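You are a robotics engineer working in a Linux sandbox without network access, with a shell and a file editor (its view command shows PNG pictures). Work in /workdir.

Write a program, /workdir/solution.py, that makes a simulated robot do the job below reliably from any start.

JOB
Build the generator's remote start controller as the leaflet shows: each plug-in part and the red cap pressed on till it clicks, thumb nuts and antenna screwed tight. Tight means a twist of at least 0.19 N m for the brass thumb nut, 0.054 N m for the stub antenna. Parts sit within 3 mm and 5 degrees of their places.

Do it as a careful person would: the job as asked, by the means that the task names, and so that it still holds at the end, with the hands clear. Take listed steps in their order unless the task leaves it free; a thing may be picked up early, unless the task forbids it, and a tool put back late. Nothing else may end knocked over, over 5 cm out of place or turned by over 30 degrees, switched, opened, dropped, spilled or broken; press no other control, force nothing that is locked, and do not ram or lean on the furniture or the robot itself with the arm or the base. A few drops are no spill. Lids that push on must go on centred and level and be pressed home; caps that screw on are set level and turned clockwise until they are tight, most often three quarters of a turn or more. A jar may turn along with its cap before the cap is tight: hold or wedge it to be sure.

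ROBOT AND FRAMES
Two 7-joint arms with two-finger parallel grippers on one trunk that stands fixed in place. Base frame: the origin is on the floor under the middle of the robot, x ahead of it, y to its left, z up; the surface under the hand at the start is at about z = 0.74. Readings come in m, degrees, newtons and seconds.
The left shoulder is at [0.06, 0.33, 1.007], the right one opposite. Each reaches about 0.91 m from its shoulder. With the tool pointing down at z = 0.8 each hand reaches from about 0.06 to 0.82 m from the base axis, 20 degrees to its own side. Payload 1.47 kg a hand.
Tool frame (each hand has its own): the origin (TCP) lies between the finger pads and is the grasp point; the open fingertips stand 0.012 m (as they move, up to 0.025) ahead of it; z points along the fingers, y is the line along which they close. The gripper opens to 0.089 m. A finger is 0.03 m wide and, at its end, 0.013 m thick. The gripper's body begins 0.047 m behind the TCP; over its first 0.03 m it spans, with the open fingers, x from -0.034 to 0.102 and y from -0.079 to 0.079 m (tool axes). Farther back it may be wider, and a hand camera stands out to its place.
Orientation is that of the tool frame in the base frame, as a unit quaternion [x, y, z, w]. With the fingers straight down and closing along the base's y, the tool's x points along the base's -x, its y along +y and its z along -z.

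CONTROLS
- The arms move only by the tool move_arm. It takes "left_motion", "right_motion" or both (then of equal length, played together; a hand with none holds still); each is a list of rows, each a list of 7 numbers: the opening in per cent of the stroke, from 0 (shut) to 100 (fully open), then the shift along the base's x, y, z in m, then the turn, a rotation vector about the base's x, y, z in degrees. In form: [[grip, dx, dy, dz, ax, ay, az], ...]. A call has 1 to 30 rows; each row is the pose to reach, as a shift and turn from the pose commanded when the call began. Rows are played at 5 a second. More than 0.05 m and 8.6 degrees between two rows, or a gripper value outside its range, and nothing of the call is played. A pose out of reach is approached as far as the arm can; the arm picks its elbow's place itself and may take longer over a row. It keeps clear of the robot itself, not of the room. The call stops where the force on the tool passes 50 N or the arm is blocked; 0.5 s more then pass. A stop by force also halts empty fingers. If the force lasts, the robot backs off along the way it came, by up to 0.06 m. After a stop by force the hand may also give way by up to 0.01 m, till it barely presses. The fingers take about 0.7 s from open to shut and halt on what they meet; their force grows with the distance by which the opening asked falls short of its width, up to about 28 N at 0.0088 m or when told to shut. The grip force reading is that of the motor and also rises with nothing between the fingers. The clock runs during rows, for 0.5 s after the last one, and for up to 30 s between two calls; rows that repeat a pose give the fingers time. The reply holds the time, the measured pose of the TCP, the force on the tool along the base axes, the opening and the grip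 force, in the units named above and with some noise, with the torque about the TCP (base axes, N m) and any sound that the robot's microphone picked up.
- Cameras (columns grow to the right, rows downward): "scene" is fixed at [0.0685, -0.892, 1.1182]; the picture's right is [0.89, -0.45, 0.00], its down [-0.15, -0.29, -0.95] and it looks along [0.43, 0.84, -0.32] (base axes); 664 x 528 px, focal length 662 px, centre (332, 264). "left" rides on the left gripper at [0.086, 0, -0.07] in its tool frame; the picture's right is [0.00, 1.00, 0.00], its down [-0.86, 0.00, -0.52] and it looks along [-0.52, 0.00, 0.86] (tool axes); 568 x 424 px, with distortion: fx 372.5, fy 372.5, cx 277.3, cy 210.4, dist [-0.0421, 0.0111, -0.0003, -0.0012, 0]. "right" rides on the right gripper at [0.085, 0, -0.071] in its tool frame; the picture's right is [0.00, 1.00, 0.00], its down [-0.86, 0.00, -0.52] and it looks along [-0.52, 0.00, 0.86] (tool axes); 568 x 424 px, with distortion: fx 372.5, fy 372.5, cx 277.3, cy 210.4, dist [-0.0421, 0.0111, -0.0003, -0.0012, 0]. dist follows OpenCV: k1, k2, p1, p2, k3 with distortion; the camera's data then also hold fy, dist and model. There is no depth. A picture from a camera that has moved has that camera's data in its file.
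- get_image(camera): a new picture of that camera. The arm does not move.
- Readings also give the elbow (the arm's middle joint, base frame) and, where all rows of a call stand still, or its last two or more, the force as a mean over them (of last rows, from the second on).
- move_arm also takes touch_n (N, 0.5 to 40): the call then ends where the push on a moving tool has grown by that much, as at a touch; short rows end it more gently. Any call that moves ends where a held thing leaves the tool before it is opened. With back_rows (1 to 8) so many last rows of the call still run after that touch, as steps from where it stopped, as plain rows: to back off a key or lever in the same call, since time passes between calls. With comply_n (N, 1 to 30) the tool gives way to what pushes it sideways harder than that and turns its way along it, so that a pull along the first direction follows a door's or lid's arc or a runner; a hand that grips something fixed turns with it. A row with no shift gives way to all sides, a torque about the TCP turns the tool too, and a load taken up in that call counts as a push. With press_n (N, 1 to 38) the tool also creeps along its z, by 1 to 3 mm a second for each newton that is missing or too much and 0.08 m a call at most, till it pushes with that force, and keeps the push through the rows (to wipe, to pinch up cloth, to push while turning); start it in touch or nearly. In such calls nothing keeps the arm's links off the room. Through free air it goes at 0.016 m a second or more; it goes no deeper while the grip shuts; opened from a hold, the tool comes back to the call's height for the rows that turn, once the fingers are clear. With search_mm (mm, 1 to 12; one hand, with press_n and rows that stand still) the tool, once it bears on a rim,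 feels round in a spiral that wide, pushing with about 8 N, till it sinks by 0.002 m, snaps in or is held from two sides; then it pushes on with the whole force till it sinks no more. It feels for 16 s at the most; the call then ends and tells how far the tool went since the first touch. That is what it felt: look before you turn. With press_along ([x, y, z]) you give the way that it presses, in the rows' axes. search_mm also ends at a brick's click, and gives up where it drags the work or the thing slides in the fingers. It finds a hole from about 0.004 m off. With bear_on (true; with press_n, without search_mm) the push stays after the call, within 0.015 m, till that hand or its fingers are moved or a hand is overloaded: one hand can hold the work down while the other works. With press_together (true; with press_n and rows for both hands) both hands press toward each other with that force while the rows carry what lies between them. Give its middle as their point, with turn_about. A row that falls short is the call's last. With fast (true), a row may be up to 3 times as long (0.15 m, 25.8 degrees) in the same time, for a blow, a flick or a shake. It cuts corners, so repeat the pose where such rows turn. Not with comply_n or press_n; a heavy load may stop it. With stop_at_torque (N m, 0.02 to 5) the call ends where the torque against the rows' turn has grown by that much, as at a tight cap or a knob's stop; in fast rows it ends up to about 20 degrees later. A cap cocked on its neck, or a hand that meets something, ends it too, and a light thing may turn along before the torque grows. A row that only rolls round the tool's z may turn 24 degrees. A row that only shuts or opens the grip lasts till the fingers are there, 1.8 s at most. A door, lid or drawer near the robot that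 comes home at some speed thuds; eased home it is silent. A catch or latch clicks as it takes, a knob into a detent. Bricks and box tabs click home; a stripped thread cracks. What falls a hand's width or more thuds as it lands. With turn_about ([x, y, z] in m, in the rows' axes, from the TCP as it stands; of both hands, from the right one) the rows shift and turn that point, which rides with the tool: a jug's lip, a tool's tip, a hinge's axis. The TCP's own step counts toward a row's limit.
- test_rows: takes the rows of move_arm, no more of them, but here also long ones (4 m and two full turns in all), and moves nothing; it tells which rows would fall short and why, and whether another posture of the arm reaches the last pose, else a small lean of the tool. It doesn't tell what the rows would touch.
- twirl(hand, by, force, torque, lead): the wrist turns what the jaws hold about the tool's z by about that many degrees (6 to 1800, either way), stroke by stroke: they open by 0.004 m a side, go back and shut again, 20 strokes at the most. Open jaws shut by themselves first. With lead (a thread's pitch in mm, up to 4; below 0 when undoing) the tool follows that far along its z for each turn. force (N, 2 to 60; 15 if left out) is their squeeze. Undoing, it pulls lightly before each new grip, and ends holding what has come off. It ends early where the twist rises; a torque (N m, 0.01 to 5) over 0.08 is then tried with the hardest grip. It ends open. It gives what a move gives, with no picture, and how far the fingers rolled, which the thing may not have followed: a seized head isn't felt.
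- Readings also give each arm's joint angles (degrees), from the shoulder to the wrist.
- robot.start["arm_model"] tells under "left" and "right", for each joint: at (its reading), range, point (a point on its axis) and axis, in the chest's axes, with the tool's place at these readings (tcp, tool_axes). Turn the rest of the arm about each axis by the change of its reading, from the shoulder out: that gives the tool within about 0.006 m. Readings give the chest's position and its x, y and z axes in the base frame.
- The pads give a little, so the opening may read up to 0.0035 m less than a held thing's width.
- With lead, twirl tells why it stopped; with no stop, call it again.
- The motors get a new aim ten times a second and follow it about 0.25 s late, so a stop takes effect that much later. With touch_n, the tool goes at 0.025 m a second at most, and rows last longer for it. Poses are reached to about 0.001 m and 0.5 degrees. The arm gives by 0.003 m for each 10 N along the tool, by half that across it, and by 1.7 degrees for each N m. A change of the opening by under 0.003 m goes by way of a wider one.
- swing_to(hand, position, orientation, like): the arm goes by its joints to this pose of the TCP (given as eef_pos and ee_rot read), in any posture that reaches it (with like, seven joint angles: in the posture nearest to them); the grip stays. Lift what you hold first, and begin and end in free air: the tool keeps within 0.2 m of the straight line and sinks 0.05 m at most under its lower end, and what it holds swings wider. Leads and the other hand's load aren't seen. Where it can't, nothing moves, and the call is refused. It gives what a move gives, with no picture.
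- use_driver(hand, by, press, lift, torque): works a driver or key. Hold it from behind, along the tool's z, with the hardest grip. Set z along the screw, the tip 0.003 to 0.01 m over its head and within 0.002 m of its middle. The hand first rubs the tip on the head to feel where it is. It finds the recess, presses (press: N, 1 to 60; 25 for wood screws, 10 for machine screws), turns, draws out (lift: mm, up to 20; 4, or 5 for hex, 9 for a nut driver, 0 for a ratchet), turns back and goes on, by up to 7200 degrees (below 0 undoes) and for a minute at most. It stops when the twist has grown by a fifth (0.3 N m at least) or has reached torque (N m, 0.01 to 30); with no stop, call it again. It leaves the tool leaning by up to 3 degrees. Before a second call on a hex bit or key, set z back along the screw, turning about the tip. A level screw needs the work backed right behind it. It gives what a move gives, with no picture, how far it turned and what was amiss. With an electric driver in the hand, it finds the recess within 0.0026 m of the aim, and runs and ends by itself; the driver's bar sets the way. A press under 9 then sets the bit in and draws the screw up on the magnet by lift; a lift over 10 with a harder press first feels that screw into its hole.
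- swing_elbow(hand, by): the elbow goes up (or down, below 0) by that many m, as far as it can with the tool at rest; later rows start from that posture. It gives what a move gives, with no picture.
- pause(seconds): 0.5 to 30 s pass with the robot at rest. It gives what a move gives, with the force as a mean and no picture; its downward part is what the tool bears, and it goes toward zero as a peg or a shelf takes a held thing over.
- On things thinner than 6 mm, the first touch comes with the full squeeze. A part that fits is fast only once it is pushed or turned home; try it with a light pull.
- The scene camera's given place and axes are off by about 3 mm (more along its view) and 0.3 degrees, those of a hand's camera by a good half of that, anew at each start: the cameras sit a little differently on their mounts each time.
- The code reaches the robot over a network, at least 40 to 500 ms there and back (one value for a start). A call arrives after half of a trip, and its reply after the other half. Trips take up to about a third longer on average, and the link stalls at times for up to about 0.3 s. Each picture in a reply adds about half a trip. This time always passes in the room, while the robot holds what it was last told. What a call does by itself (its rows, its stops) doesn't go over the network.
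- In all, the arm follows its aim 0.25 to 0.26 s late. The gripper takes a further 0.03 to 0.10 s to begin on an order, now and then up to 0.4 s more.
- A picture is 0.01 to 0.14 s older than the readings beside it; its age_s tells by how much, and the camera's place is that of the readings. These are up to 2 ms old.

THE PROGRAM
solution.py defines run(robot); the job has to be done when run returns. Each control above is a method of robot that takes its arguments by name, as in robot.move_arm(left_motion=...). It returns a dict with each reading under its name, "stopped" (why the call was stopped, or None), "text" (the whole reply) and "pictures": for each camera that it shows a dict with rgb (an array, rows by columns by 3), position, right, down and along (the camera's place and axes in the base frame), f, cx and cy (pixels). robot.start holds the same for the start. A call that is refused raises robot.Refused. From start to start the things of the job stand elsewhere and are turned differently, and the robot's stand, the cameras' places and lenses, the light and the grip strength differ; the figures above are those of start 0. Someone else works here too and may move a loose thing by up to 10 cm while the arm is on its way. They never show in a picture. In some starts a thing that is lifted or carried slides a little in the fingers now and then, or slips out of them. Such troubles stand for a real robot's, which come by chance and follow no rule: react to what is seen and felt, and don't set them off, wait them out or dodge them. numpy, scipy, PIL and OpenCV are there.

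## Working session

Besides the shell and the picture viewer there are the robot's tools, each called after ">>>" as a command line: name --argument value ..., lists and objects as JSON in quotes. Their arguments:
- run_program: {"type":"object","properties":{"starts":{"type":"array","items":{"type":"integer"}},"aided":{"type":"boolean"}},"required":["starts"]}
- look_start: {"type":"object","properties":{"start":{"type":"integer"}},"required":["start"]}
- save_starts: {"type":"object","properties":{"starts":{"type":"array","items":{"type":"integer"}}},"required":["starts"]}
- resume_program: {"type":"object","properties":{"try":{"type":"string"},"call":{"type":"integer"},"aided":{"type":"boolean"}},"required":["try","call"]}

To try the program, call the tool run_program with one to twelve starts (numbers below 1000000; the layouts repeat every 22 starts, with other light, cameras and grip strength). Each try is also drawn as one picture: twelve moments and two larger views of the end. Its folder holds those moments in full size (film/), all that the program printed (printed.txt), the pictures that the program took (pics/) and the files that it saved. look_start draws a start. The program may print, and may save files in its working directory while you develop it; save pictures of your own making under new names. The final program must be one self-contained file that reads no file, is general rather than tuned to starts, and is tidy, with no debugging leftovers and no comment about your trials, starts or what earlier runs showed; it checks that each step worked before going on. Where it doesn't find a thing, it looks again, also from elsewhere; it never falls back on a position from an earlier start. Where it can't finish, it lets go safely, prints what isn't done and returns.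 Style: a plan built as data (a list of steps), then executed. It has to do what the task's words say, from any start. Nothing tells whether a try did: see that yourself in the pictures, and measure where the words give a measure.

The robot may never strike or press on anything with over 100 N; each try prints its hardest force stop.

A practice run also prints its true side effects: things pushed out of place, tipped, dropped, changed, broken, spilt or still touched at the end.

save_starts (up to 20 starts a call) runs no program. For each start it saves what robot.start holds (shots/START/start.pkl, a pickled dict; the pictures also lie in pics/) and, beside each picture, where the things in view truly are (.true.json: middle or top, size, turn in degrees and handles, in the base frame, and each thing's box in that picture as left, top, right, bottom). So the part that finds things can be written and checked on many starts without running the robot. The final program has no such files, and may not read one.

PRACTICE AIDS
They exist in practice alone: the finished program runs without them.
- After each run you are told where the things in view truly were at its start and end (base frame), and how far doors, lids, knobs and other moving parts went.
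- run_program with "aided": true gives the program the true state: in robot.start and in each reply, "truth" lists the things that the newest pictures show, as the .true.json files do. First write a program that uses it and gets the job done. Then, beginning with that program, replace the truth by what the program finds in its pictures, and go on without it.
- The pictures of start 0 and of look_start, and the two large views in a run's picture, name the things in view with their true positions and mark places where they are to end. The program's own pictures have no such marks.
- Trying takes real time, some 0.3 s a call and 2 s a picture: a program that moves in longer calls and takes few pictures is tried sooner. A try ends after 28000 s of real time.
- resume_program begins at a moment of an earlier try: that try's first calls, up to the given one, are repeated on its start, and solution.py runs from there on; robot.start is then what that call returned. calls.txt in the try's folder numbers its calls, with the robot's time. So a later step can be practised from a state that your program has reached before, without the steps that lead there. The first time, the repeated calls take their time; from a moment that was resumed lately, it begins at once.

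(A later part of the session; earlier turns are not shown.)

>>> run_program --starts '[195,196,197,205,215,209,213,207]' --aided true

```text
start 195: the program ran to its end; ended at 3163 s after 1160 calls; force stops 0; side effects: none; picture: runs/037_start195/film.png
truly, at the start (base frame, m): circuit board middle [0.511, 0.363, 0.755], turned -77.0 degrees; clear cover middle [0.773, -0.003, 0.785], turned -90.0 degrees; cube relay middle [0.53, -0.192, 0.758], turned -180.0 degrees; cube relay middle [0.773, -0.201, 0.76], turned -157.0 degrees; cube relay middle [0.703, -0.288, 0.76], turned -102.0 degrees; cube relay middle [0.683, -0.479, 0.76], turned -28.0 degrees; yellow blade fuse middle [0.715, -0.187, 0.744], turned -51.0 degrees; green blade fuse middle [0.418, -0.13, 0.744], turned -81.0 degrees; red blade fuse middle [0.436, -0.209, 0.744], turned 158.0 degrees; blue blade fuse middle [0.407, 0.034, 0.744], turned -10.0 degrees; green terminal block middle [0.567, -0.47, 0.747], turned -26.0 degrees; orange terminal block middle [0.562, -0.502, 0.753], turned -177.0 degrees; blue wireless module middle [0.474, -0.154, 0.762], turned -28.0 degrees; red timer module middle [0.427, -0.454, 0.75], turned -57.0 degrees; stub antenna middle [0.715, 0.391, 0.8], turned -81.0 degrees; red mushroom cap middle [0.816, 0.405, 0.752], turned 24.0 degrees
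truly, at the end (base frame, m): circuit board middle [0.546, 0.001, 0.783], turned -90.0 degrees; clear cover middle [0.545, 0.001, 0.803], turned -90.0 degrees; cube relay middle [0.592, -0.065, 0.798], turned -90.0 degrees; cube relay middle [0.592, 0.067, 0.798], turned -90.0 degrees; cube relay middle [0.592, 0.023, 0.798], turned -90.0 degrees; cube relay middle [0.592, -0.022, 0.798], turned -90.0 degrees; yellow blade fuse middle [0.546, 0.059, 0.79], turned -90.0 degrees; green blade fuse middle [0.546, 0.034, 0.79], turned 90.0 degrees; red blade fuse middle [0.546, -0.032, 0.79], turned 90.0 degrees; blue blade fuse middle [0.546, -0.057, 0.79], turned 90.0 degrees; green terminal block middle [0.498, 0.067, 0.79], turned -90.0 degrees; orange terminal block middle [0.498, 0.025, 0.79], turned -90.0 degrees; blue wireless module middle [0.498, -0.02, 0.789], turned -90.0 degrees; red timer module middle [0.498, -0.066, 0.788], turned -90.0 degrees; stub antenna middle [0.595, -0.079, 0.874], turned -29.0 degrees; red mushroom cap middle [0.5, 0.076, 0.845], turned 75.0 degrees
ALL DONE

start 196: the program ran to its end; ended at 3000 s after 1158 calls; force stops 0; side effects: none; picture: runs/037_start196/film.png
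truly, at the start (base frame, m): circuit board middle [0.512, 0.356, 0.755], turned -81.0 degrees; clear cover middle [0.772, 0.004, 0.785], turned -91.0 degrees; cube relay middle [0.697, -0.198, 0.76], turned -157.0 degrees; cube relay middle [0.772, -0.247, 0.76], turned 25.0 degrees; cube relay middle [0.751, -0.351, 0.76], turned 147.0 degrees; cube relay middle [0.692, -0.432, 0.76], turned -13.0 degrees; yellow blade fuse middle [0.71, -0.276, 0.744], turned -130.0 degrees; green blade fuse middle [0.468, -0.194, 0.744], turned 175.0 degrees; red blade fuse middle [0.552, -0.494, 0.744], turned -77.0 degrees; blue blade fuse middle [0.628, -0.196, 0.744], turned 104.0 degrees; green terminal block middle [0.578, -0.143, 0.765], turned -113.0 degrees; orange terminal block middle [0.562, -0.199, 0.753], turned -75.0 degrees; blue wireless module middle [0.483, -0.13, 0.762], turned 158.0 degrees; red timer module middle [0.695, -0.381, 0.75], turned 81.0 degrees; stub antenna middle [0.707, 0.383, 0.8], turned -86.0 degrees; red mushroom cap middle [0.789, 0.256, 0.752], turned -110.0 degrees
truly, at the end (base frame, m): circuit board middle [0.546, -0.001, 0.783], turned -90.0 degrees; clear cover middle [0.546, -0.001, 0.803], turned -90.0 degrees; cube relay middle [0.591, 0.065, 0.798], turned -90.0 degrees; cube relay middle [0.592, 0.021, 0.799], turned 90.0 degrees; cube relay middle [0.591, -0.023, 0.798], turned 90.0 degrees; cube relay middle [0.592, -0.066, 0.798], turned -90.0 degrees; yellow blade fuse middle [0.546, 0.057, 0.79], turned -90.0 degrees; green blade fuse middle [0.546, 0.032, 0.791], turned 90.0 degrees; red blade fuse middle [0.546, -0.034, 0.79], turned 90.0 degrees; blue blade fuse middle [0.546, -0.059, 0.79], turned 90.0 degrees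; green terminal block middle [0.498, 0.065, 0.79], turned -90.0 degrees; orange terminal block middle [0.498, 0.023, 0.79], turned -89.0 degrees; blue wireless module middle [0.498, -0.021, 0.789], turned -90.0 degrees; red timer module middle [0.498, -0.066, 0.789], turned -90.0 degrees; stub antenna middle [0.596, -0.081, 0.874], turned 138.0 degrees; red mushroom cap middle [0.5, 0.074, 0.845], turned -50.0 degrees
red blade fuse: the red blade fuse is not where it was
red blade fuse: the red blade fuse is not on its seat
ALL DONE

start 197: the program ran to its end; ended at 4053 s after 1445 calls; force stops 0; side effects: none; picture: runs/037_start197/film.png
truly, at the start (base frame, m): circuit board middle [0.432, 0.337, 0.755], turned 97.0 degrees; clear cover middle [0.687, 0.001, 0.785], turned -90.0 degrees; cube relay middle [0.563, -0.472, 0.76], turned 94.0 degrees; cube relay middle [0.644, -0.246, 0.76], turned 172.0 degrees; cube relay middle [0.322, -0.33, 0.751], turned 88.0 degrees; cube relay middle [0.426, -0.49, 0.76], turned 59.0 degrees; yellow blade fuse middle [0.35, -0.43, 0.744], turned 21.0 degrees; green blade fuse middle [0.553, -0.149, 0.75], turned 180.0 degrees; red blade fuse middle [0.746, -0.22, 0.744], turned 162.0 degrees; blue blade fuse middle [0.343, -0.266, 0.744], turned 139.0 degrees; green terminal block middle [0.594, -0.01, 0.753], turned -87.0 degrees; orange terminal block middle [0.643, -0.296, 0.753], turned 112.0 degrees; blue wireless module middle [0.357, -0.364, 0.757], turned -39.0 degrees; red timer module middle [0.487, -0.127, 0.762], turned -120.0 degrees; stub antenna middle [0.716, 0.36, 0.8], turned -114.0 degrees; red mushroom cap middle [0.499, 0.006, 0.77], turned 154.0 degrees
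truly, at the end (base frame, m): circuit board middle [0.445, 0.0, 0.783], turned -90.0 degrees; clear cover middle [0.687, 0.001, 0.785], turned -90.0 degrees; cube relay middle [0.563, -0.472, 0.76], turned 94.0 degrees; cube relay middle [0.644, -0.246, 0.76], turned 172.0 degrees; cube relay middle [0.322, -0.33, 0.751], turned 88.0 degrees; cube relay middle [0.426, -0.49, 0.76], turned 59.0 degrees; yellow blade fuse middle [0.35, -0.43, 0.744], turned 21.0 degrees; green blade fuse middle [0.553, -0.149, 0.75], turned 180.0 degrees; red blade fuse middle [0.746, -0.22, 0.744], turned 162.0 degrees; blue blade fuse middle [0.343, -0.266, 0.744], turned 139.0 degrees; green terminal block middle [0.594, -0.01, 0.753], turned -87.0 degrees; orange terminal block middle [0.643, -0.296, 0.753], turned 112.0 degrees; blue wireless module middle [0.357, -0.364, 0.757], turned -39.0 degrees; red timer module middle [0.559, 0.379, 0.75], turned 0.0 degrees; stub antenna middle [0.716, 0.36, 0.8], turned -114.0 degrees; red mushroom cap middle [0.558, 0.501, 0.752], turned -42.0 degrees
brass thumb nut: the brass thumb nut did not get tight on its seat
brass thumb nut: the brass thumb nut did not get tight on its seat
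brass thumb nut: the brass thumb nut did not get tight on its seat
brass thumb nut: the brass thumb nut did not get tight on its seat
brass thumb nut: the brass thumb nut did not get tight on its seat
brass thumb nut: the brass thumb nut did not get tight on its seat
brass thumb nut: the brass thumb nut has left the fingers
brass thumb nut: the brass thumb nut did not get tight on its seat
GAVE UP [2]

start 205: the program ran to its end; ended at 3535 s after 1180 calls; force stops 0; side effects: none; picture: runs/037_start205/film.png
truly, at the start (base frame, m): circuit board middle [0.511, 0.319, 0.755], turned -89.0 degrees; clear cover middle [0.765, 0.0, 0.785], turned -90.0 degrees; cube relay middle [0.643, -0.111, 0.772], turned -47.0 degrees; cube relay middle [0.571, -0.16, 0.772], turned 71.0 degrees; cube relay middle [0.635, -0.2, 0.751], turned 150.0 degrees; cube relay middle [0.669, -0.472, 0.76], turned 51.0 degrees; yellow blade fuse middle [0.429, -0.398, 0.744], turned -108.0 degrees; green blade fuse middle [0.414, -0.196, 0.744], turned 67.0 degrees; red blade fuse middle [0.586, -0.502, 0.744], turned -4.0 degrees; blue blade fuse middle [0.734, -0.264, 0.744], turned 98.0 degrees; green terminal block middle [0.719, -0.199, 0.753], turned 89.0 degrees; orange terminal block middle [0.497, -0.191, 0.747], turned -176.0 degrees; blue wireless module middle [0.73, -0.354, 0.75], turned 129.0 degrees; red timer module middle [0.533, -0.488, 0.75], turned -121.0 degrees; stub antenna middle [0.718, 0.35, 0.8], turned -95.0 degrees; red mushroom cap middle [0.763, 0.352, 0.755], turned -9.0 degrees
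truly, at the end (base frame, m): circuit board middle [0.546, -0.001, 0.783], turned -90.0 degrees; clear cover middle [0.544, 0.001, 0.803], turned -90.0 degrees; cube relay middle [0.592, -0.023, 0.798], turned 90.0 degrees; cube relay middle [0.592, 0.066, 0.798], turned 90.0 degrees; cube relay middle [0.592, -0.066, 0.798], turned -90.0 degrees; cube relay middle [0.591, 0.021, 0.798], turned -90.0 degrees; yellow blade fuse middle [0.546, 0.057, 0.79], turned 90.0 degrees; green blade fuse middle [0.546, 0.032, 0.791], turned 90.0 degrees; red blade fuse middle [0.546, -0.034, 0.791], turned 90.0 degrees; blue blade fuse middle [0.546, -0.059, 0.791], turned 90.0 degrees; green terminal block middle [0.498, 0.066, 0.79], turned -90.0 degrees; blue wireless module middle [0.497, -0.021, 0.789], turned -90.0 degrees; red timer module middle [0.497, -0.066, 0.788], turned -90.0 degrees; stub antenna middle [0.595, -0.079, 0.874], turned -68.0 degrees; red mushroom cap middle [0.499, 0.076, 0.845], turned -32.0 degrees; brass thumb nut middle [0.545, -0.087, 0.778], turned 9.0 degrees
red mushroom cap: the fingers met something on their way down to the red mushroom cap
red mushroom cap: the fingers met something on their way down to the red mushroom cap
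ALL DONE

start 215: the program ran to its end; ended at 2899 s after 1004 calls; force stops 0; side effects: none; picture: runs/037_start215/film.png
truly, at the start (base frame, m): circuit board middle [0.312, 0.278, 0.755], turned -170.0 degrees; clear cover middle [0.565, 0.0, 0.785], turned -90.0 degrees; cube relay middle [0.31, -0.502, 0.76], turned 14.0 degrees; cube relay middle [0.342, -0.203, 0.76], turned -89.0 degrees; cube relay middle [0.587, -0.187, 0.76], turned 99.0 degrees; cube relay middle [0.242, -0.481, 0.76], turned 105.0 degrees; yellow blade fuse middle [0.225, -0.318, 0.744], turned 83.0 degrees; green blade fuse middle [0.416, -0.484, 0.744], turned -116.0 degrees; red blade fuse middle [0.573, -0.413, 0.744], turned 115.0 degrees; blue blade fuse middle [0.518, -0.286, 0.744], turned 39.0 degrees; green terminal block middle [0.504, -0.44, 0.753], turned 76.0 degrees; orange terminal block middle [0.224, -0.206, 0.753], turned 18.0 degrees; blue wireless module middle [0.584, -0.278, 0.75], turned 61.0 degrees; red timer module middle [0.273, -0.161, 0.762], turned 111.0 degrees; stub antenna middle [0.532, 0.369, 0.8], turned -89.0 degrees; red mushroom cap middle [0.498, 0.154, 0.752], turned 117.0 degrees
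truly, at the end (base frame, m): circuit board middle [0.345, 0.0, 0.783], turned -90.0 degrees; clear cover middle [0.345, 0.001, 0.803], turned -90.0 degrees; cube relay middle [0.391, -0.066, 0.799], turned -90.0 degrees; cube relay middle [0.391, 0.066, 0.798], turned 90.0 degrees; cube relay middle [0.391, 0.021, 0.798], turned -90.0 degrees; cube relay middle [0.391, -0.022, 0.798], turned 90.0 degrees; green blade fuse middle [0.346, 0.033, 0.79], turned 90.0 degrees; red blade fuse middle [0.346, -0.033, 0.791], turned 90.0 degrees; blue blade fuse middle [0.345, -0.058, 0.791], turned 90.0 degrees; green terminal block middle [0.297, 0.066, 0.79], turned -90.0 degrees; orange terminal block middle [0.297, 0.024, 0.79], turned -90.0 degrees; blue wireless module middle [0.297, -0.022, 0.789], turned -90.0 degrees; red timer module middle [0.297, -0.067, 0.788], turned -90.0 degrees; stub antenna middle [0.396, -0.078, 0.874], turned -108.0 degrees; red mushroom cap middle [0.299, 0.076, 0.845], turned -97.0 degrees; brass thumb nut middle [0.345, -0.087, 0.778], turned 73.0 degrees
brass thumb nut: the brass thumb nut is not where it was
yellow blade fuse: the yellow blade fuse is not where it was
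stub antenna: the left arm cannot be taken out of the way
ALL DONE

start 209: the program ran to its end; ended at 2893 s after 1077 calls; force stops 0; side effects: none; picture: runs/037_start209/film.png
truly, at the start (base frame, m): circuit board middle [0.49, 0.305, 0.755], turned -83.0 degrees; clear cover middle [0.764, -0.003, 0.785], turned -93.0 degrees; cube relay middle [0.636, -0.247, 0.773], turned -180.0 degrees; cube relay middle [0.756, -0.244, 0.76], turned 70.0 degrees; cube relay middle [0.737, -0.304, 0.76], turned -46.0 degrees; cube relay middle [0.48, -0.128, 0.772], turned -102.0 degrees; green blade fuse middle [0.563, -0.186, 0.749], turned 91.0 degrees; red blade fuse middle [0.771, -0.423, 0.744], turned -176.0 degrees; blue blade fuse middle [0.457, -0.468, 0.744], turned -89.0 degrees; green terminal block middle [0.432, -0.485, 0.753], turned -128.0 degrees; orange terminal block middle [0.577, -0.149, 0.765], turned 23.0 degrees; blue wireless module middle [0.429, -0.046, 0.755], turned 2.0 degrees; red timer module middle [0.597, -0.45, 0.754], turned 95.0 degrees; stub antenna middle [0.723, 0.383, 0.8], turned -77.0 degrees; red mushroom cap middle [0.767, 0.24, 0.77], turned -115.0 degrees; brass thumb nut middle [0.579, 0.44, 0.747], turned 82.0 degrees
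truly, at the end (base frame, m): circuit board middle [0.546, 0.0, 0.783], turned -90.0 degrees; clear cover middle [0.545, 0.0, 0.803], turned -90.0 degrees; cube relay middle [0.592, 0.066, 0.798], turned 90.0 degrees; cube relay middle [0.592, 0.023, 0.798], turned 90.0 degrees; cube relay middle [0.591, -0.066, 0.798], turned -90.0 degrees; cube relay middle [0.592, -0.021, 0.798], turned 90.0 degrees; yellow blade fuse middle [0.546, 0.058, 0.79], turned -90.0 degrees; green blade fuse middle [0.545, 0.033, 0.791], turned 90.0 degrees; red blade fuse middle [0.545, -0.033, 0.791], turned 90.0 degrees; blue blade fuse middle [0.546, -0.058, 0.79], turned -90.0 degrees; green terminal block middle [0.498, 0.066, 0.79], turned -90.0 degrees; orange terminal block middle [0.498, 0.024, 0.79], turned -90.0 degrees; blue wireless module middle [0.498, -0.02, 0.788], turned -90.0 degrees; red timer module middle [0.497, -0.066, 0.789], turned -90.0 degrees; stub antenna middle [0.595, -0.08, 0.874], turned 174.0 degrees; red mushroom cap middle [0.5, 0.075, 0.845], turned 174.0 degrees
ALL DONE

start 213: the program ran to its end; ended at 3749 s after 1285 calls; force stops 0; side effects: none; picture: runs/037_start213/film.png
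truly, at the start (base frame, m): circuit board middle [0.521, 0.291, 0.755], turned -79.0 degrees; clear cover middle [0.772, -0.085, 0.785], turned -91.0 degrees; cube relay middle [0.688, -0.465, 0.76], turned -138.0 degrees; cube relay middle [0.593, -0.513, 0.76], turned 156.0 degrees; cube relay middle [0.717, -0.29, 0.751], turned -61.0 degrees; cube relay middle [0.426, -0.338, 0.76], turned 101.0 degrees; yellow blade fuse middle [0.781, -0.387, 0.744], turned -97.0 degrees; green blade fuse middle [0.77, -0.301, 0.744], turned -111.0 degrees; red blade fuse middle [0.7, -0.404, 0.744], turned 48.0 degrees; blue blade fuse middle [0.421, -0.152, 0.744], turned 48.0 degrees; green terminal block middle [0.529, -0.244, 0.753], turned 49.0 degrees; orange terminal block middle [0.657, -0.547, 0.753], turned 5.0 degrees; blue wireless module middle [0.428, -0.226, 0.75], turned -60.0 degrees; red timer module middle [0.46, -0.507, 0.75], turned 68.0 degrees; stub antenna middle [0.786, 0.302, 0.8], turned -72.0 degrees; red mushroom cap middle [0.777, 0.386, 0.752], turned -28.0 degrees
truly, at the end (base frame, m): circuit board middle [0.546, -0.049, 0.783], turned -90.0 degrees; clear cover middle [0.545, -0.049, 0.803], turned -90.0 degrees; cube relay middle [0.592, -0.027, 0.797], turned 90.0 degrees; cube relay middle [0.592, -0.071, 0.798], turned 90.0 degrees; cube relay middle [0.592, -0.115, 0.798], turned 90.0 degrees; cube relay middle [0.591, 0.017, 0.798], turned -90.0 degrees; yellow blade fuse middle [0.546, 0.009, 0.79], turned 90.0 degrees; green blade fuse middle [0.546, -0.016, 0.79], turned 90.0 degrees; red blade fuse middle [0.547, -0.082, 0.791], turned 90.0 degrees; blue blade fuse middle [0.546, -0.107, 0.791], turned 90.0 degrees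; green terminal block middle [0.498, 0.017, 0.79], turned -90.0 degrees; orange terminal block middle [0.498, -0.025, 0.79], turned -90.0 degrees; blue wireless module middle [0.498, -0.07, 0.788], turned -90.0 degrees; red timer module middle [0.498, -0.115, 0.788], turned -90.0 degrees; stub antenna middle [0.595, -0.128, 0.874], turned -171.0 degrees; red mushroom cap middle [0.499, 0.026, 0.845], turned 25.0 degrees
brass thumb nut: the brass thumb nut did not get tight on its seat
red timer module: the red timer module is not where it was
ALL DONE

start 207: the program ran to its end; ended at 3399 s after 1289 calls; force stops 0; side effects: none; picture: runs/037_start207/film.png
truly, at the start (base frame, m): circuit board middle [0.453, 0.269, 0.755], turned 82.0 degrees; clear cover middle [0.735, -0.074, 0.785], turned -90.0 degrees; cube relay middle [0.363, -0.415, 0.76], turned -176.0 degrees; cube relay middle [0.463, -0.227, 0.772], turned 136.0 degrees; cube relay middle [0.5, -0.582, 0.754], turned -2.0 degrees; cube relay middle [0.705, -0.388, 0.751], turned 11.0 degrees; yellow blade fuse middle [0.624, -0.273, 0.744], turned -77.0 degrees; green blade fuse middle [0.464, -0.295, 0.744], turned -88.0 degrees; red blade fuse middle [0.657, -0.297, 0.744], turned -133.0 degrees; blue blade fuse middle [0.775, -0.273, 0.744], turned -154.0 degrees; green terminal block middle [0.646, -0.426, 0.747], turned -77.0 degrees; orange terminal block middle [0.431, -0.3, 0.753], turned 89.0 degrees; blue wireless module middle [0.649, -0.481, 0.75], turned 67.0 degrees; red timer module middle [0.554, -0.574, 0.75], turned -176.0 degrees; stub antenna middle [0.675, 0.275, 0.8], turned -90.0 degrees; red mushroom cap middle [0.69, 0.142, 0.77], turned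 -144.0 degrees
truly, at the end (base frame, m): circuit board middle [0.495, -0.101, 0.783], turned -90.0 degrees; clear cover middle [0.495, -0.101, 0.803], turned -90.0 degrees; cube relay middle [0.541, -0.034, 0.797], turned 90.0 degrees; cube relay middle [0.541, -0.078, 0.798], turned -90.0 degrees; cube relay middle [0.541, -0.167, 0.798], turned 90.0 degrees; cube relay middle [0.541, -0.122, 0.798], turned -90.0 degrees; yellow blade fuse middle [0.496, -0.043, 0.79], turned -90.0 degrees; green blade fuse middle [0.496, -0.068, 0.79], turned -90.0 degrees; red blade fuse middle [0.496, -0.134, 0.79], turned 90.0 degrees; blue blade fuse middle [0.496, -0.159, 0.791], turned 90.0 degrees; green terminal block middle [0.447, -0.035, 0.79], turned -90.0 degrees; orange terminal block middle [0.447, -0.077, 0.79], turned -90.0 degrees; blue wireless module middle [0.447, -0.121, 0.788], turned -90.0 degrees; red timer module middle [0.447, -0.166, 0.788], turned -90.0 degrees; stub antenna middle [0.545, -0.18, 0.874], turned -57.0 degrees; red mushroom cap middle [0.449, -0.026, 0.845], turned -79.0 degrees
ALL DONE
```

```bash
cd /workdir; cat hl.sh; awk '/=== STEP 2 /{f=1} f' runs/037_start197/log.txt | grep -v "'n': 30\|'n': 2[0-9]" | cut -c1-215 | sed -n 1,75p
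```

```text
#!/bin/bash
# hl.sh RUN STEP [width]: only the high-level lines of a step, with call numbers
awk -v k=$2 '$1 ~ /^[0-9]+$/ {n=$1} /^=== STEP/{on=($3==k)} on && ($1 !~ /^[0-9]+$/ || /stopped|heard|REFUSED/) {if ($1 ~ /^[0-9]+$/) {s=$0; sub(/.* p \[/,"p [",s); print $1,$2,s} else print n": "$0}' runs/$1/log.txt | sed -E "s/; the commanded pose is now the measured one//; s/'//g; s/, / /g; s/stopped in row ([0-9]+) \((left|right) hand\)/STOP\1/; s/the (left|right) tool went since the first touch/went/; s/-?0\.0 /0 /g; s/brass thumb //; s/ blade//; s/ T \[[^]]*\]//" | cut -c1-${3:-170}
=== STEP 2 brass thumb nut cpu 293 wall 1503
249 swing l 774.6  p [376.9, 521.1, 833.4] F [-0.3, 0.1, -0.4] T [0.03, -0.01, -0.02] g 29.6 0.2
250 move_ l 775.6 {'n': 1, 'to': [34, 0.0, 0.0, 0.0, 0.0, 0.0, 0.0]} p [376.7, 520.7, 834.1] F [1.1, -0.7, -0.4] T [0.02, -0.01, 0.04] g 29.6 0.0
251 pic l
252 swing l 782.1  p [398.0, 499.4, 833.9] F [-0.5, -0.1, -0.4] T [-0.02, 0.07, 0.0] g 29.6 0.1
253 move_ l 783.2 {'n': 1, 'to': [34, 0.0, 0.0, 0.0, 0.0, 0.0, 0.0]} p [397.8, 499.4, 834.0] F [0.0, 0.6, 0.4] T [0.0, 0.01, 0.0] g 29.6 0.2
254 pic l
INSPECT brass thumb nut at [398.0, 521.0, 747.0] tilt 0.0 moved 0.8 support 0.54 cpu 5 TRUTH d [-359.6, 135.1, -17.8] tilt 0/0 yaw -22/-82
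TAKE brass thumb nut left tilt 0 0 firm 1.53 slack 0.006 width 0.025 goal [444.89, -86.76, 777.2] 0
255 move_ l 789.9 {'n': 1, 'to': [42, 0.0, 0.0, 0.0, 0.0, 0.0, 0.0]} p [397.8, 499.4, 834.0] F [-0.4, -0.1, -0.1] T [-0.01, 0.03, 0.02] g 36.5 0.1
256 swing l 791.4  p [401.5, 513.5, 808.0] F [0.9, 0.3, 0.1] T [-0.01, 0.03, 0.0] g 36.5 0.1
257 pic l
THERE True 525 3.0 0.47 TRUTH d [-359.6, 135.1, -17.8] tilt 0/0 yaw -22/-82
258 move_ l 793.4 {'n': 2, 'to': [42, -0.2, -0.5, -24.8, 0.1, -0.4, 0.2]} p [401.2, 511.8, 784.7] F [-0.9, -0.8, 0.1] T [0.0, -0.02, -0.01] g 36.5 0.1
259 move_ l 794.4 {'n': 1, 'to': [42, 0.6, 1.1, -1.4, -0.1, 0.2, -0.2]} p [402.4, 512.7, 784.1] F [-0.3, 0.3, 0.0] T [0.04, 0.02, 0.03] g 36.5 0.0
260 move_ l 795.4 {'n': 1, 'to': [42, -0.6, 0.2, -0.8, -0.2, 0.3, -0.2]} p [401.8, 514.0, 782.5] F [-0.4, -0.3, 0.4] T [0.02, 0.01, -0.02] g 36.5 0.0
261 move_ l 796.8 {'touch_n': 5, 'n': 3, 'to': [42, 0.0, -1.1, -11.8, 0.2, 0.1, 0.3]} p [401.9, 512.5, 769.6] F [0.5, -0.1, 0.3] T [0.0, 0.04, 0.0] g 36.5 0.0
262 move_ l 798.0 {'n': 1, 'to': [0, 0.0, 0.0, 0.0, 0.0, 0.0, 0.0]} p [402.0, 512.3, 769.6] F [0.1, 0.1, 0.7] T [-0.01, -0.03, 0.0] g 24.9 20.7
263 move_ l 800.0 {'touch_n': 15, 'n': 1, 'to': [0, 0.0, 0.0, 30.0, 0.0, 0.0, 0.0]} p [402.1, 513.0, 799.1] F [-0.3, -0.6, -1.1] T [0.03, 0.01, 0.0] g 24.9 21.0
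264 move_ l 804.0 {'n': 15, 'to': [0, 20.1, -304.5, 2.4, -0.1, 0.7, -21.5]} p [421.3, 208.1, 803.8] F [-0.3, 0.1, -0.2] T [0.01, 0.02, 0.0] g 24.9 20.8
265 move_ l 808.0 {'n': 15, 'to': [0, 21.1, -304.1, 37.0, -0.3, -0.9, -16.5]} p [444.2, -95.8, 839.2] F [0.6, -0.2, 0.0] T [0.01, 0.0, -0.03] g 24.9 21.0
266 move_ l 809.1 {'n': 1, 'to': [0, -1.8, -0.2, 1.6, 0.2, 0.1, -0.1]} p [443.2, -96.4, 841.4] F [0.4, 0.7, -1.1] T [-0.02, -0.02, -0.01] g 24.9 21.0
267 move_ l 810.2 {'n': 2, 'to': [0, -0.8, 0.4, -12.6, 0.0, -0.3, -0.1]} p [441.4, -95.9, 827.4] F [-0.8, 1.2, 0.2] T [0.01, -0.01, -0.02] g 24.9 21.1
268 pic l
HOLD [-0.4, 0.2, 0.2, 0.5, -0.2, 0.2] 503 2.8 0.37 TRUTH d [-313.9, -472.2, 39.8] tilt 1/0 yaw 75/-82
269 move_ l 812.7 {'n': 1, 'to': [0, 0.9, -0.4, -7.3, -0.4, 0.3, 0.1]} p [441.9, -96.3, 820.3] F [0.3, -0.1, -1.7] T [-0.01, 0.0, 0.02] g 24.9 21.0
270 move_ l 813.7 {'n': 1, 'to': [0, 0.8, -0.1, -0.4, 0.0, 0.2, 0.1]} p [442.8, -96.4, 820.0] F [0.2, 0.7, -1.3] T [0.02, 0.03, -0.04] g 24.9 21.1
271 move_ l 815.8 {'touch_n': 3.5, 'n': 8, 'to': [0, -0.1, 0.0, -23.1, 0.0, 0.2, 0.1]} p [442.9, -95.8, 806.3] F [0.7, 2.5, 0.2] T [0.04, 0.0, -0.04] g 24.9 20.8 stopped in row 6 (left hand): TOUCH; 
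HEIGHT 6.4 off [0.2 0.6]
HEIGHT 6.4 off [0.2 0.6]
RELEASE brass thumb nut [445.11, -86.13, 776.57, 0.01, -0.14, 74.87]
272 move_ l 817.0 {'n': 1, 'to': [34, 0.0, 0.0, 0.0, 0.0, 0.0, 0.0]} p [442.3, -96.7, 806.1] F [0.1, 0.1, 0.8] T [0.0, 0.03, -0.02] g 30.1 0.1
273 move_ l 818.5 {'n': 3, 'to': [34, 0.0, 0.0, 45.0, 0.0, 0.0, 0.0]} p [441.7, -96.9, 852.9] F [0.6, 1.0, 0.0] T [0.02, 0.03, 0.0] g 30.1 0.1
ROLL -73 23
274 move_ l 819.7 {'n': 1, 'to': [34, 0.0, 0.0, 0.0, 0.0, 0.0, 0.0]} p [441.4, -97.2, 852.8] F [0.0, 0.5, 0.1] T [0.0, 0.0, 0.0] g 30.1 0.1
275 swing l 821.2  p [445.2, -86.2, 845.6] F [-0.4, 0.4, -0.1] T [-0.02, 0.02, 0.01] g 30.1 0.0
276 move_ l 822.4 {'n': 2, 'to': [34, -0.3, -0.6, -25.1, 0.0, -0.2, -0.3]} p [443.7, -87.4, 819.4] F [0.0, -0.2, 0.3] T [0.01, 0.01, -0.02] g 30.1 0.1
277 move_ l 823.5 {'n': 1, 'to': [34, 1.2, 0.6, 1.1, 0.2, 0.2, 0.5]} p [445.5, -87.2, 820.9] F [-0.2, 0.1, 0.0] T [-0.02, 0.0, 0.02] g 30.1 0.0
278 move_ l 824.5 {'n': 1, 'to': [34, -0.6, 0.4, -0.4, -0.1, -0.2, -0.0]} p [445.2, -87.2, 820.4] F [-1.2, -0.8, 0.1] T [-0.06, 0.02, -0.01] g 30.1 0.1
279 move_ l 826.4 {'touch_n': 5, 'n': 5, 'to': [34, -0.3, 0.4, -20.3, 0.1, 0.3, -0.2]} p [444.6, -86.1, 800.3] F [-1.3, -0.5, -0.3] T [0.02, -0.03, 0.0] g 30.1 0.1
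280 move_ l 828.2 {'n': 1, 'to': [22, 0.0, 0.0, 0.0, 0.0, 0.0, 0.0]} p [445.0, -86.1, 799.7] F [-0.4, 0.2, -0.6] T [0.01, -0.03, -0.03] g 25.0 12.3
281 move_ l 829.4 {'n': 1, 'to': [33, 0.0, 0.0, 0.0, 0.0, 0.0, 0.0]} p [445.0, -86.1, 799.7] F [0.5, -0.3, -0.3] T [0.01, 0.03, 0.0] g 29.0 0.1
282 move_ l 830.7 {'n': 2, 'to': [33, -0.1, -0.7, 0.4, -0.0, -0.3, 11.5]} p [444.4, -86.5, 801.8] F [-0.5, 0.4, 0.0] T [0.0, -0.05, -0.01] g 29.0 0.1
283 twirl l 836.2 {'by': 23, 'torque': 0.2, 'force': 24} p [444.5, -86.6, 801.4] F [-1.6, -0.8, -0.9] T [-0.06, 0.09, 0.02] g 37.3 0.1 fingers rolled: 23.0 strokes: 1
TWIST False
284 move_ l 837.7 {'n': 3, 'to': [33, -0.0, -0.1, -1.3, -0.2, -0.0, 23.3]} p [443.8, -86.0, 800.3] F [-0.1, 0.0, 0.7] T [-0.05, 0.01, -0.02] g 29.6 0.0
286 move_ l 850.2 {'n': 1, 'to': [33, -0.1, -0.1, 1.3, -0.2, -0.0, -0.4]} p [444.4, -86.9, 801.8] F [0.1, -0.2, 0.5] T [0.0, -0.02, 0.01] g 29.2 0.1
288 move_ l 862.7 {'n': 1, 'to': [33, -0.5, 0.9, -2.7, -0.1, -0.1, -0.1]} p [444.2, -85.8, 799.4] F [-0.5, -0.1, -0.4] T [0.0, -0.02, 0.0] g 29.2 0.0
290 move_ l 876.8 {'n': 1, 'to': [33, -0.0, -1.3, 0.8, 0.3, -0.1, -0.1]} p [444.7, -87.4, 799.1] F [-0.8, -0.4, -0.2] T [0.0, -0.02, 0.0] g 29.2 0.1
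292 move_ l 889.8 {'n': 1, 'to': [33, -0.5, 0.7, 1.8, -0.2, 0.1, 0.3]} p [443.6, -87.2, 800.2] F [1.0, 0.4, -0.3] T [0.0, -0.02, 0.01] g 28.6 0.0
294 move_ l 903.1 {'n': 1, 'to': [33, 0.5, -0.7, -1.1, -0.0, 0.2, -0.2]} p [444.9, -86.5, 799.8] F [0.0, -0.4, 0.2] T [0.02, 0.0, -0.03] g 29.8 0.0
296 move_ l 916.3 {'n': 1, 'to': [33, 1.0, 0.3, 0.8, 0.2, 0.0, -0.3]} p [444.7, -86.6, 800.8] F [-0.6, -1.1, 0.0] T [0.05, 0.0, 0.02] g 29.3 0.0
298 move_ l 927.7 {'n': 1, 'to': [33, -1.1, 0.7, -1.1, -0.1, 0.1, 0.3]} p [443.9, -87.2, 800.2] F [-0.6, -0.4, -0.1] T [0.03, -0.02, 0.01] g 28.8 0.1
300 move_ l 940.8 {'n': 1, 'to': [33, 0.4, -0.8, -0.6, -0.1, -0.1, -0.1]} p [445.7, -86.3, 799.1] F [0.4, -0.2, 0.3] T [0.01, 0.0, 0.0] g 29.4 0.2
302 move_ l 953.6 {'n': 1, 'to': [33, -0.3, 0.2, 0.6, 0.3, -0.0, 0.1]} p [443.5, -86.4, 800.6] F [0.1, 0.2, 0.0] T [-0.02, -0.04, -0.02] g 29.1 0.1
304 move_ l 966.5 {'n': 1, 'to': [33, -0.2, -1.0, -0.5, -0.3, -0.0, -0.2]} p [444.4, -87.2, 799.6] F [0.3, 0.6, -0.1] T [-0.02, 0.01, -0.01] g 29.1 0.1
306 move_ l 978.2 {'n': 1, 'to': [33, 0.5, 1.9, -0.3, 0.2, 0.0, 0.2]} p [444.4, -86.1, 800.5] F [0.2, 0.5, 0.1] T [0.0, 0.0, 0.0] g 29.7 0.0
308 move_ l 990.7 {'n': 1, 'to': [33, -0.1, -1.1, 0.6, -0.0, 0.2, -0.1]} p [444.6, -86.7, 799.4] F [-0.5, 0.1, 0.2] T [0.03, 0.02, 0.01] g 29.4 0.1
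310 move_ l 1003.5 {'n': 1, 'to': [33, 0.6, -0.7, 0.9, -0.1, -0.2, 0.1]} p [445.7, -86.9, 800.7] F [0.2, -0.1, -0.3] T [0.01, 0.02, 0.01] g 29.4 0.0
312 move_ l 1016.1 {'n': 1, 'to': [33, 0.6, 0.9, -0.5, 0.0, 0.0, 0.0]} p [444.1, -86.9, 800.8] F [-0.5, 0.5, -0.5] T [0.0, 0.0, 0.0] g 29.5 0.0
314 move_ l 1030.2 {'n': 1, 'to': [33, 0.1, -0.4, -0.0, -0.2, -0.0, 0.1]} p [444.4, -86.6, 800.3] F [-1.1, -0.5, 0.0] T [-0.03, 0.0, -0.03] g 29.5 0.0
316 move_ l 1042.3 {'n': 1, 'to': [33, -1.9, -0.1, 0.4, 0.3, -0.0, -0.1]} p [443.4, -86.0, 801.0] F [0.2, 0.9, 0.4] T [-0.01, -0.01, 0.0] g 29.5 0.1
318 move_ l 1045.5 {'n': 1, 'to': [33, 0.0, 0.0, 0.0, 0.0, 0.0, 0.0]} p [444.3, -85.6, 801.0] F [0.3, 0.4, 0.2] T [-0.02, 0.0, -0.01] g 29.3 0.1
319 move_ l 1046.8 {'n': 2, 'to': [33, 0.2, -1.1, -0.9, -0.1, 0.4, 15.2]} p [444.7, -87.0, 799.9] F [0.1, 0.1, -0.3] T [0.01, 0.06, 0.0] g 29.3 0.1
320 twirl l 1060.6 {'by': 23, 'torque': 0.2, 'force': 24} p [444.1, -86.1, 799.4] F [-1.6, 0.6, -0.3] T [-0.01, 0.07, 0.05] g 38.2 0.1 fingers rolled: 23.0 strokes: 2
TWIST False
321 move_ l 1062.3 {'n': 4, 'to': [33, -0.1, -0.5, 0.7, 0.2, -0.1, 31.0]} p [445.8, -85.5, 800.5] F [0.5, 0.6, 0.6] T [-0.04, 0.01, -0.04] g 30.0 0.0
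323 move_ l 1065.0 {'n': 1, 'to': [33, 0.0, 0.0, 0.0, 0.0, 0.0, 0.0]} p [444.9, -86.0, 800.3] F [-0.1, -0.1, -0.8] T [0.02, 0.01, -0.02] g 29.8 0.2
324 move_ l 1066.1 {'n': 1, 'to': [33, -0.9, -0.6, -0.2, -0.3, 0.0, 4.5]} p [444.7, -86.5, 800.3] F [-0.2, 0.4, -0.6] T [-0.01, 0.01, 0.0] g 29.8 0.1
325 twirl l 1072.2 {'by': 23, 'torque': 0.2, 'force': 24} p [443.9, -86.9, 799.8] F [-3.0, -0.6, -0.5] T [-0.03, 0.04, -0.01] g 37.5 0.1 fingers rolled: 23.0 strokes: 1
TWIST False
326 move_ l 1073.6 {'n': 3, 'to': [33, 0.0, 0.3, 0.3, 0.3, -0.0, 23.3]} p [445.6, -85.7, 800.0] F [-0.8, 0.8, -0.6] T [0.02, -0.02, 0.01] g 29.6 0.1
328 move_ l 1076.4 {'n': 1, 'to': [33, 0.0, 0.0, 0.0, 0.0, 0.0, 0.0]} p [445.3, -86.4, 799.8] F [0.2, 0.8, 0.2] T [-0.02, 0.01, -0.02] g 29.8 0.1
329 move_ l 1077.7 {'n': 2, 'to': [33, -1.4, -0.2, 0.3, 0.0, -0.2, 8.1]} p [442.6, -86.2, 800.3] F [0.1, -1.3, -0.1] T [-0.05, 0.0, -0.04] g 29.8 0.2
330 twirl l 1084.1 {'by': 23, 'torque': 0.2, 'force': 24} p [443.8, -86.4, 800.1] F [-1.8, -1.6, 0.5] T [-0.02, 0.06, -0.01] g 37.7 0.0 fingers rolled: 23.0 strokes: 1
```

```bash
cd /workdir; for r in 197 213; do echo == $r; grep -n 'twirl\|=== STEP\|did not get\|left the' runs/037_start$r/log.txt | sed -E "s/'force': 24//; s/fingers //; s/stopped: the twist at the wrist rose.*/ROSE/; s/F \[[^]]*\] T \[[^]]*\] //" | awk '/STEP 3 /{exit} {print}' | cut -c1-130 | head -42; done; ls runs/037_start197/*.jpg | tail -12
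```

```text
== 197
98:=== STEP 0 circuit board cpu 214 wall 917
222:=== STEP 1 brass thumb nut cpu 285 wall 1223
264:203 twirl l 509.6 {'by': 23, 'torque': 0.2, } p [444.7, 86.9, 799.9] g 37.5 0.1 rolled: 23.0 strokes: 1
302:240 twirl l 733.6 {'by': 23, 'torque': 0.2, } p [445.0, 87.3, 800.1] g 38.1 0.0 rolled: 1.0 strokes: 2 ROSE
305:243 twirl l 749.7 {'by': 23, 'torque': 0.27, } p [445.2, 88.1, 800.1] g 38.5 0.0 rolled: 23.0 strokes: 2
308:246 twirl l 766.5 {'by': 23, 'torque': 0.27, } p [445.5, 87.8, 800.1] g 38.6 0.0 rolled: 23.0 strokes: 2
313:=== STEP 2 brass thumb nut cpu 293 wall 1503
356:283 twirl l 836.2 {'by': 23, 'torque': 0.2, } p [444.5, -86.6, 801.4] g 37.3 0.1 rolled: 23.0 strokes: 1
394:320 twirl l 1060.6 {'by': 23, 'torque': 0.2, } p [444.1, -86.1, 799.4] g 38.2 0.1 rolled: 23.0 strokes: 2
400:325 twirl l 1072.2 {'by': 23, 'torque': 0.2, } p [443.9, -86.9, 799.8] g 37.5 0.1 rolled: 23.0 strokes: 1
406:330 twirl l 1084.1 {'by': 23, 'torque': 0.2, } p [443.8, -86.4, 800.1] g 37.7 0.0 rolled: 23.0 strokes: 1
412:335 twirl l 1109.4 {'by': 23, 'torque': 0.2, } p [444.1, -85.9, 806.6] g 57.7 0.1 rolled: 23.0 strokes: 2
418:340 twirl l 1121.2 {'by': 23, 'torque': 0.2, } p [444.3, -86.9, 800.0] g 37.6 0.0 rolled: 23.0 strokes: 1
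424:345 twirl l 1132.3 {'by': 23, 'torque': 0.2, } p [444.2, -87.0, 799.6] g 37.7 0.1 rolled: 23.0 strokes: 1
430:350 twirl l 1144.2 {'by': 23, 'torque': 0.2, } p [444.6, -86.4, 800.0] g 37.3 0.1 rolled: 23.0 strokes: 1
436:355 twirl l 1156.2 {'by': 23, 'torque': 0.2, } p [444.5, -86.9, 800.1] g 37.3 0.1 rolled: 23.0 strokes: 1
442:360 twirl l 1167.9 {'by': 23, 'torque': 0.2, } p [444.2, -86.5, 799.6] g 37.7 0.0 rolled: 23.0 strokes: 1
448:365 twirl l 1178.7 {'by': 23, 'torque': 0.2, } p [444.2, -86.5, 800.3] g 37.4 0.0 rolled: 23.0 strokes: 1
454:370 twirl l 1190.2 {'by': 23, 'torque': 0.2, } p [444.1, -86.6, 800.2] g 37.7 0.1 rolled: 23.0 strokes: 1
460:375 twirl l 1201.4 {'by': 23, 'torque': 0.2, } p [444.5, -87.2, 799.4] g 37.6 0.0 rolled: 23.0 strokes: 1
466:RECOVER the brass thumb nut did not get tight on its seat
485:396 twirl l 1239.7 {'by': 23, 'torque': 0.2, } p [443.5, -87.7, 799.7] g 37.7 0.0 rolled: 23.0 strokes: 1
491:401 twirl l 1251.3 {'by': 23, 'torque': 0.2, } p [443.9, -87.3, 800.1] g 37.6 0.1 rolled: 23.0 strokes: 1
497:406 twirl l 1265.2 {'by': 23, 'torque': 0.2, } p [444.0, -86.6, 800.1] g 37.7 0.0 rolled: 23.0 strokes: 1
503:411 twirl l 1285.8 {'by': 23, 'torque': 0.2, } p [444.5, -86.6, 800.2] g 38.7 0.0 rolled: 13.0 strokes: 2 ROSE
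506:414 twirl l 1294.6 {'by': 23, 'torque': 0.2, } p [443.7, -87.2, 799.1] g 37.5 0.1 rolled: 23.0 strokes: 1
512:419 twirl l 1306.3 {'by': 23, 'torque': 0.2, } p [443.9, -86.6, 800.2] g 37.5 0.0 rolled: 23.0 strokes: 1
518:424 twirl l 1318.2 {'by': 23, 'torque': 0.2, } p [443.9, -86.3, 800.6] g 37.9 0.0 rolled: 23.0 strokes: 1
524:429 twirl l 1329.2 {'by': 23, 'torque': 0.2, } p [443.5, -86.4, 800.2] g 38.8 0.1 rolled: 23.0 strokes: 1
530:434 twirl l 1347.7 {'by': 23, 'torque': 0.2, } p [444.5, -84.7, 798.8] g 38.6 0.0 rolled: 13.0 strokes: 2 ROSE
533:437 twirl l 1363.9 {'by': 23, 'torque': 0.2, } p [444.1, -86.6, 799.4] g 37.6 0.0 rolled: 23.0 strokes: 2
539:442 twirl l 1375.8 {'by': 23, 'torque': 0.2, } p [444.4, -87.1, 799.0] g 37.3 0.0 rolled: 23.0 strokes: 1
545:447 twirl l 1389.7 {'by': 23, 'torque': 0.2, } p [443.5, -86.3, 800.0] g 37.5 0.0 rolled: 23.0 strokes: 1
551:452 twirl l 1401.7 {'by': 23, 'torque': 0.2, } p [444.2, -86.4, 799.7] g 38.8 0.0 rolled: 23.0 strokes: 1
557:457 twirl l 1414.1 {'by': 23, 'torque': 0.2, } p [444.1, -86.9, 800.0] g 37.7 0.1 rolled: 23.0 strokes: 1
563:462 twirl l 1425.5 {'by': 23, 'torque': 0.2, } p [443.6, -87.6, 799.7] g 37.6 0.2 rolled: 23.0 strokes: 1
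569:467 twirl l 1437.4 {'by': 23, 'torque': 0.2, } p [443.9, -86.3, 800.4] g 39.0 0.1 rolled: 23.0 strokes: 1
575:472 twirl l 1449.5 {'by': 23, 'torque': 0.2, } p [443.4, -87.7, 800.4] g 38.8 0.0 rolled: 23.0 strokes: 1
581:477 twirl l 1468.7 {'by': 23, 'torque': 0.2, } p [444.9, -85.7, 800.5] g 37.9 0.0 rolled: 13.0 strokes: 2 ROSE
584:480 twirl l 1477.5 {'by': 23, 'torque': 0.2, } p [444.5, -86.8, 799.5] g 37.7 0.0 rolled: 23.0 strokes: 1
590:485 twirl l 1488.3 {'by': 23, 'torque': 0.2, } p [444.4, -86.7, 799.6] g 37.6 0.1 rolled: 23.0 strokes: 1
596:490 twirl l 1500.2 {'by': 23, 'torque': 0.2, } p [444.8, -86.7, 799.7] g 37.5 0.0 rolled: 23.0 strokes: 1
== 213
98:=== STEP 0 circuit board cpu 178 wall 818
140:=== STEP 1 brass thumb nut cpu 193 wall 913
182:136 twirl l 301.8 {'by': 23, 'torque': 0.2, } p [544.8, 37.3, 800.8] g 37.6 0.2 rolled: 23.0 strokes: 1
220:173 twirl l 518.9 {'by': 23, 'torque': 0.2, } p [545.0, 37.1, 800.4] g 38.1 0.0 rolled: 1.0 strokes: 2 ROSE
223:176 twirl l 526.2 {'by': 23, 'torque': 0.27, } p [544.6, 37.9, 800.1] g 38.3 0.0 rolled: 23.0 strokes: 1
226:179 twirl l 534.9 {'by': 23, 'torque': 0.27, } p [545.1, 37.7, 800.0] g 38.2 0.1 rolled: 23.0 strokes: 1
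231:=== STEP 2 brass thumb nut cpu 204 wall 1228
274:216 twirl r 608.2 {'by': 23, 'torque': 0.2, } p [545.0, -136.4, 799.9] g 37.6 0.1 rolled: 23.0 strokes: 1
314:255 twirl r 840.3 {'by': 23, 'torque': 0.2, } p [544.7, -137.1, 799.8] g 38.6 0.2 rolled: 13.0 strokes: 2 ROSE
317:258 twirl r 848.9 {'by': 23, 'torque': 0.2, } p [544.1, -136.1, 799.5] g 37.6 0.1 rolled: 23.0 strokes: 1
325:265 twirl r 885.4 {'by': 23, 'torque': 0.2, } p [544.9, -135.4, 800.3] g 37.7 0.0 rolled: 13.0 strokes: 2 ROSE
328:268 twirl r 894.0 {'by': 23, 'torque': 0.2, } p [544.3, -136.4, 799.3] g 38.5 0.0 rolled: 23.0 strokes: 1
336:275 twirl r 928.6 {'by': 23, 'torque': 0.2, } p [544.4, -135.2, 799.8] g 37.4 0.0 rolled: 23.0 strokes: 1
342:280 twirl r 951.6 {'by': 23, 'torque': 0.2, } p [544.7, -135.7, 799.3] g 37.4 0.1 rolled: 23.0 strokes: 1
348:285 twirl r 975.2 {'by': 23, 'torque': 0.2, } p [544.8, -136.6, 799.7] g 37.4 0.1 rolled: 23.0 strokes: 1
354:290 twirl r 997.6 {'by': 23, 'torque': 0.2, } p [544.7, -136.0, 799.9] g 37.5 0.0 rolled: 23.0 strokes: 1
360:295 twirl r 1020.7 {'by': 23, 'torque': 0.2, } p [544.3, -136.5, 800.4] g 37.5 0.0 rolled: 23.0 strokes: 1
366:300 twirl r 1044.5 {'by': 23, 'torque': 0.2, } p [544.2, -135.6, 800.3] g 38.0 0.2 rolled: 23.0 strokes: 1
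372:305 twirl r 1068.2 {'by': 23, 'torque': 0.2, } p [544.1, -136.2, 799.6] g 37.5 0.1 rolled: 23.0 strokes: 1
378:RECOVER the brass thumb nut did not get tight on its seat
395:324 twirl r 1102.8 {'by': 23, 'torque': 0.2, } p [544.9, -137.2, 799.4] g 37.9 0.1 rolled: 23.0 strokes: 1
401:329 twirl r 1122.8 {'by': 23, 'torque': 0.2, } p [544.5, -136.9, 799.7] g 37.6 0.0 rolled: 23.0 strokes: 1
407:334 twirl r 1146.4 {'by': 23, 'torque': 0.2, } p [544.6, -136.1, 799.9] g 37.5 0.2 rolled: 23.0 strokes: 1
413:339 twirl r 1170.5 {'by': 23, 'torque': 0.2, } p [544.5, -136.4, 799.8] g 37.7 0.1 rolled: 23.0 strokes: 1
419:344 twirl r 1194.9 {'by': 23, 'torque': 0.2, } p [544.6, -135.8, 799.5] g 37.2 0.1 rolled: 23.0 strokes: 1
425:349 twirl r 1212.9 {'by': 23, 'torque': 0.2, } p [544.7, -136.1, 799.7] g 37.6 0.0 rolled: 23.0 strokes: 1
431:354 twirl r 1232.4 {'by': 23, 'torque': 0.2, } p [544.4, -136.3, 801.0] g 37.7 0.0 rolled: 23.0 strokes: 1
437:359 twirl r 1253.4 {'by': 23, 'torque': 0.2, } p [544.9, -136.4, 799.2] g 37.5 0.1 rolled: 23.0 strokes: 1
443:364 twirl r 1277.3 {'by': 23, 'torque': 0.2, } p [544.7, -135.9, 800.7] g 37.7 0.1 rolled: 23.0 strokes: 1
449:369 twirl r 1295.0 {'by': 23, 'torque': 0.2, } p [544.4, -136.6, 799.3] g 37.5 0.0 rolled: 23.0 strokes: 1
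455:374 twirl r 1306.5 {'by': 23, 'torque': 0.2, } p [544.4, -136.4, 800.3] g 37.8 0.1 rolled: 23.0 strokes: 1
461:379 twirl r 1326.0 {'by': 23, 'torque': 0.2, } p [544.6, -136.4, 799.5] g 37.8 0.0 rolled: 23.0 strokes: 1
467:384 twirl r 1345.1 {'by': 23, 'torque': 0.2, } p [544.7, -135.8, 800.1] g 37.6 0.0 rolled: 23.0 strokes: 1
473:389 twirl r 1368.5 {'by': 23, 'torque': 0.2, } p [544.1, -135.6, 800.2] g 37.5 0.0 rolled: 23.0 strokes: 1
479:394 twirl r 1391.3 {'by': 23, 'torque': 0.2, } p [545.0, -136.0, 800.0] g 37.3 0.1 rolled: 23.0 strokes: 1
485:399 twirl r 1414.5 {'by': 23, 'torque': 0.2, } p [544.0, -136.8, 799.4] g 37.5 0.1 rolled: 23.0 strokes: 1
491:404 twirl r 1437.8 {'by': 23, 'torque': 0.2, } p [544.3, -135.9, 800.2] g 37.7 0.1 rolled: 23.0 strokes: 1
497:409 twirl r 1458.3 {'by': 23, 'torque': 0.2, } p [544.0, -136.2, 799.3] g 37.6 0.0 rolled: 23.0 strokes: 1
503:414 twirl r 1481.5 {'by': 23, 'torque': 0.2, } p [544.4, -136.0, 800.1] g 37.6 0.0 rolled: 23.0 strokes: 1
509:419 twirl r 1504.3 {'by': 23, 'torque': 0.2, } p [544.7, -137.1, 800.5] g 37.6 0.0 rolled: 23.0 strokes: 1
515:424 twirl r 1527.3 {'by': 23, 'torque': 0.2, } p [544.0, -135.3, 799.9] g 37.7 0.1 rolled: 23.0 strokes: 1
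521:429 twirl r 1538.5 {'by': 23, 'torque': 0.2, } p [544.8, -135.1, 800.2] g 37.5 0.0 rolled: 23.0 strokes: 1
runs/037_start197/o_169_insp0.jpg
runs/037_start197/o_169_insp1.jpg
runs/037_start197/o_175_insp0.jpg
runs/037_start197/o_175_insp1.jpg
runs/037_start197/o_187_hold.jpg
runs/037_start197/o_254_insp0.jpg
runs/037_start197/o_254_insp1.jpg
runs/037_start197/o_268_hold.jpg
runs/037_start197/o_386_rise.jpg
runs/037_start197/o_556_rise.jpg
runs/037_start197/o_732_rise.jpg
runs/037_start197/o_898_rise.jpg
```

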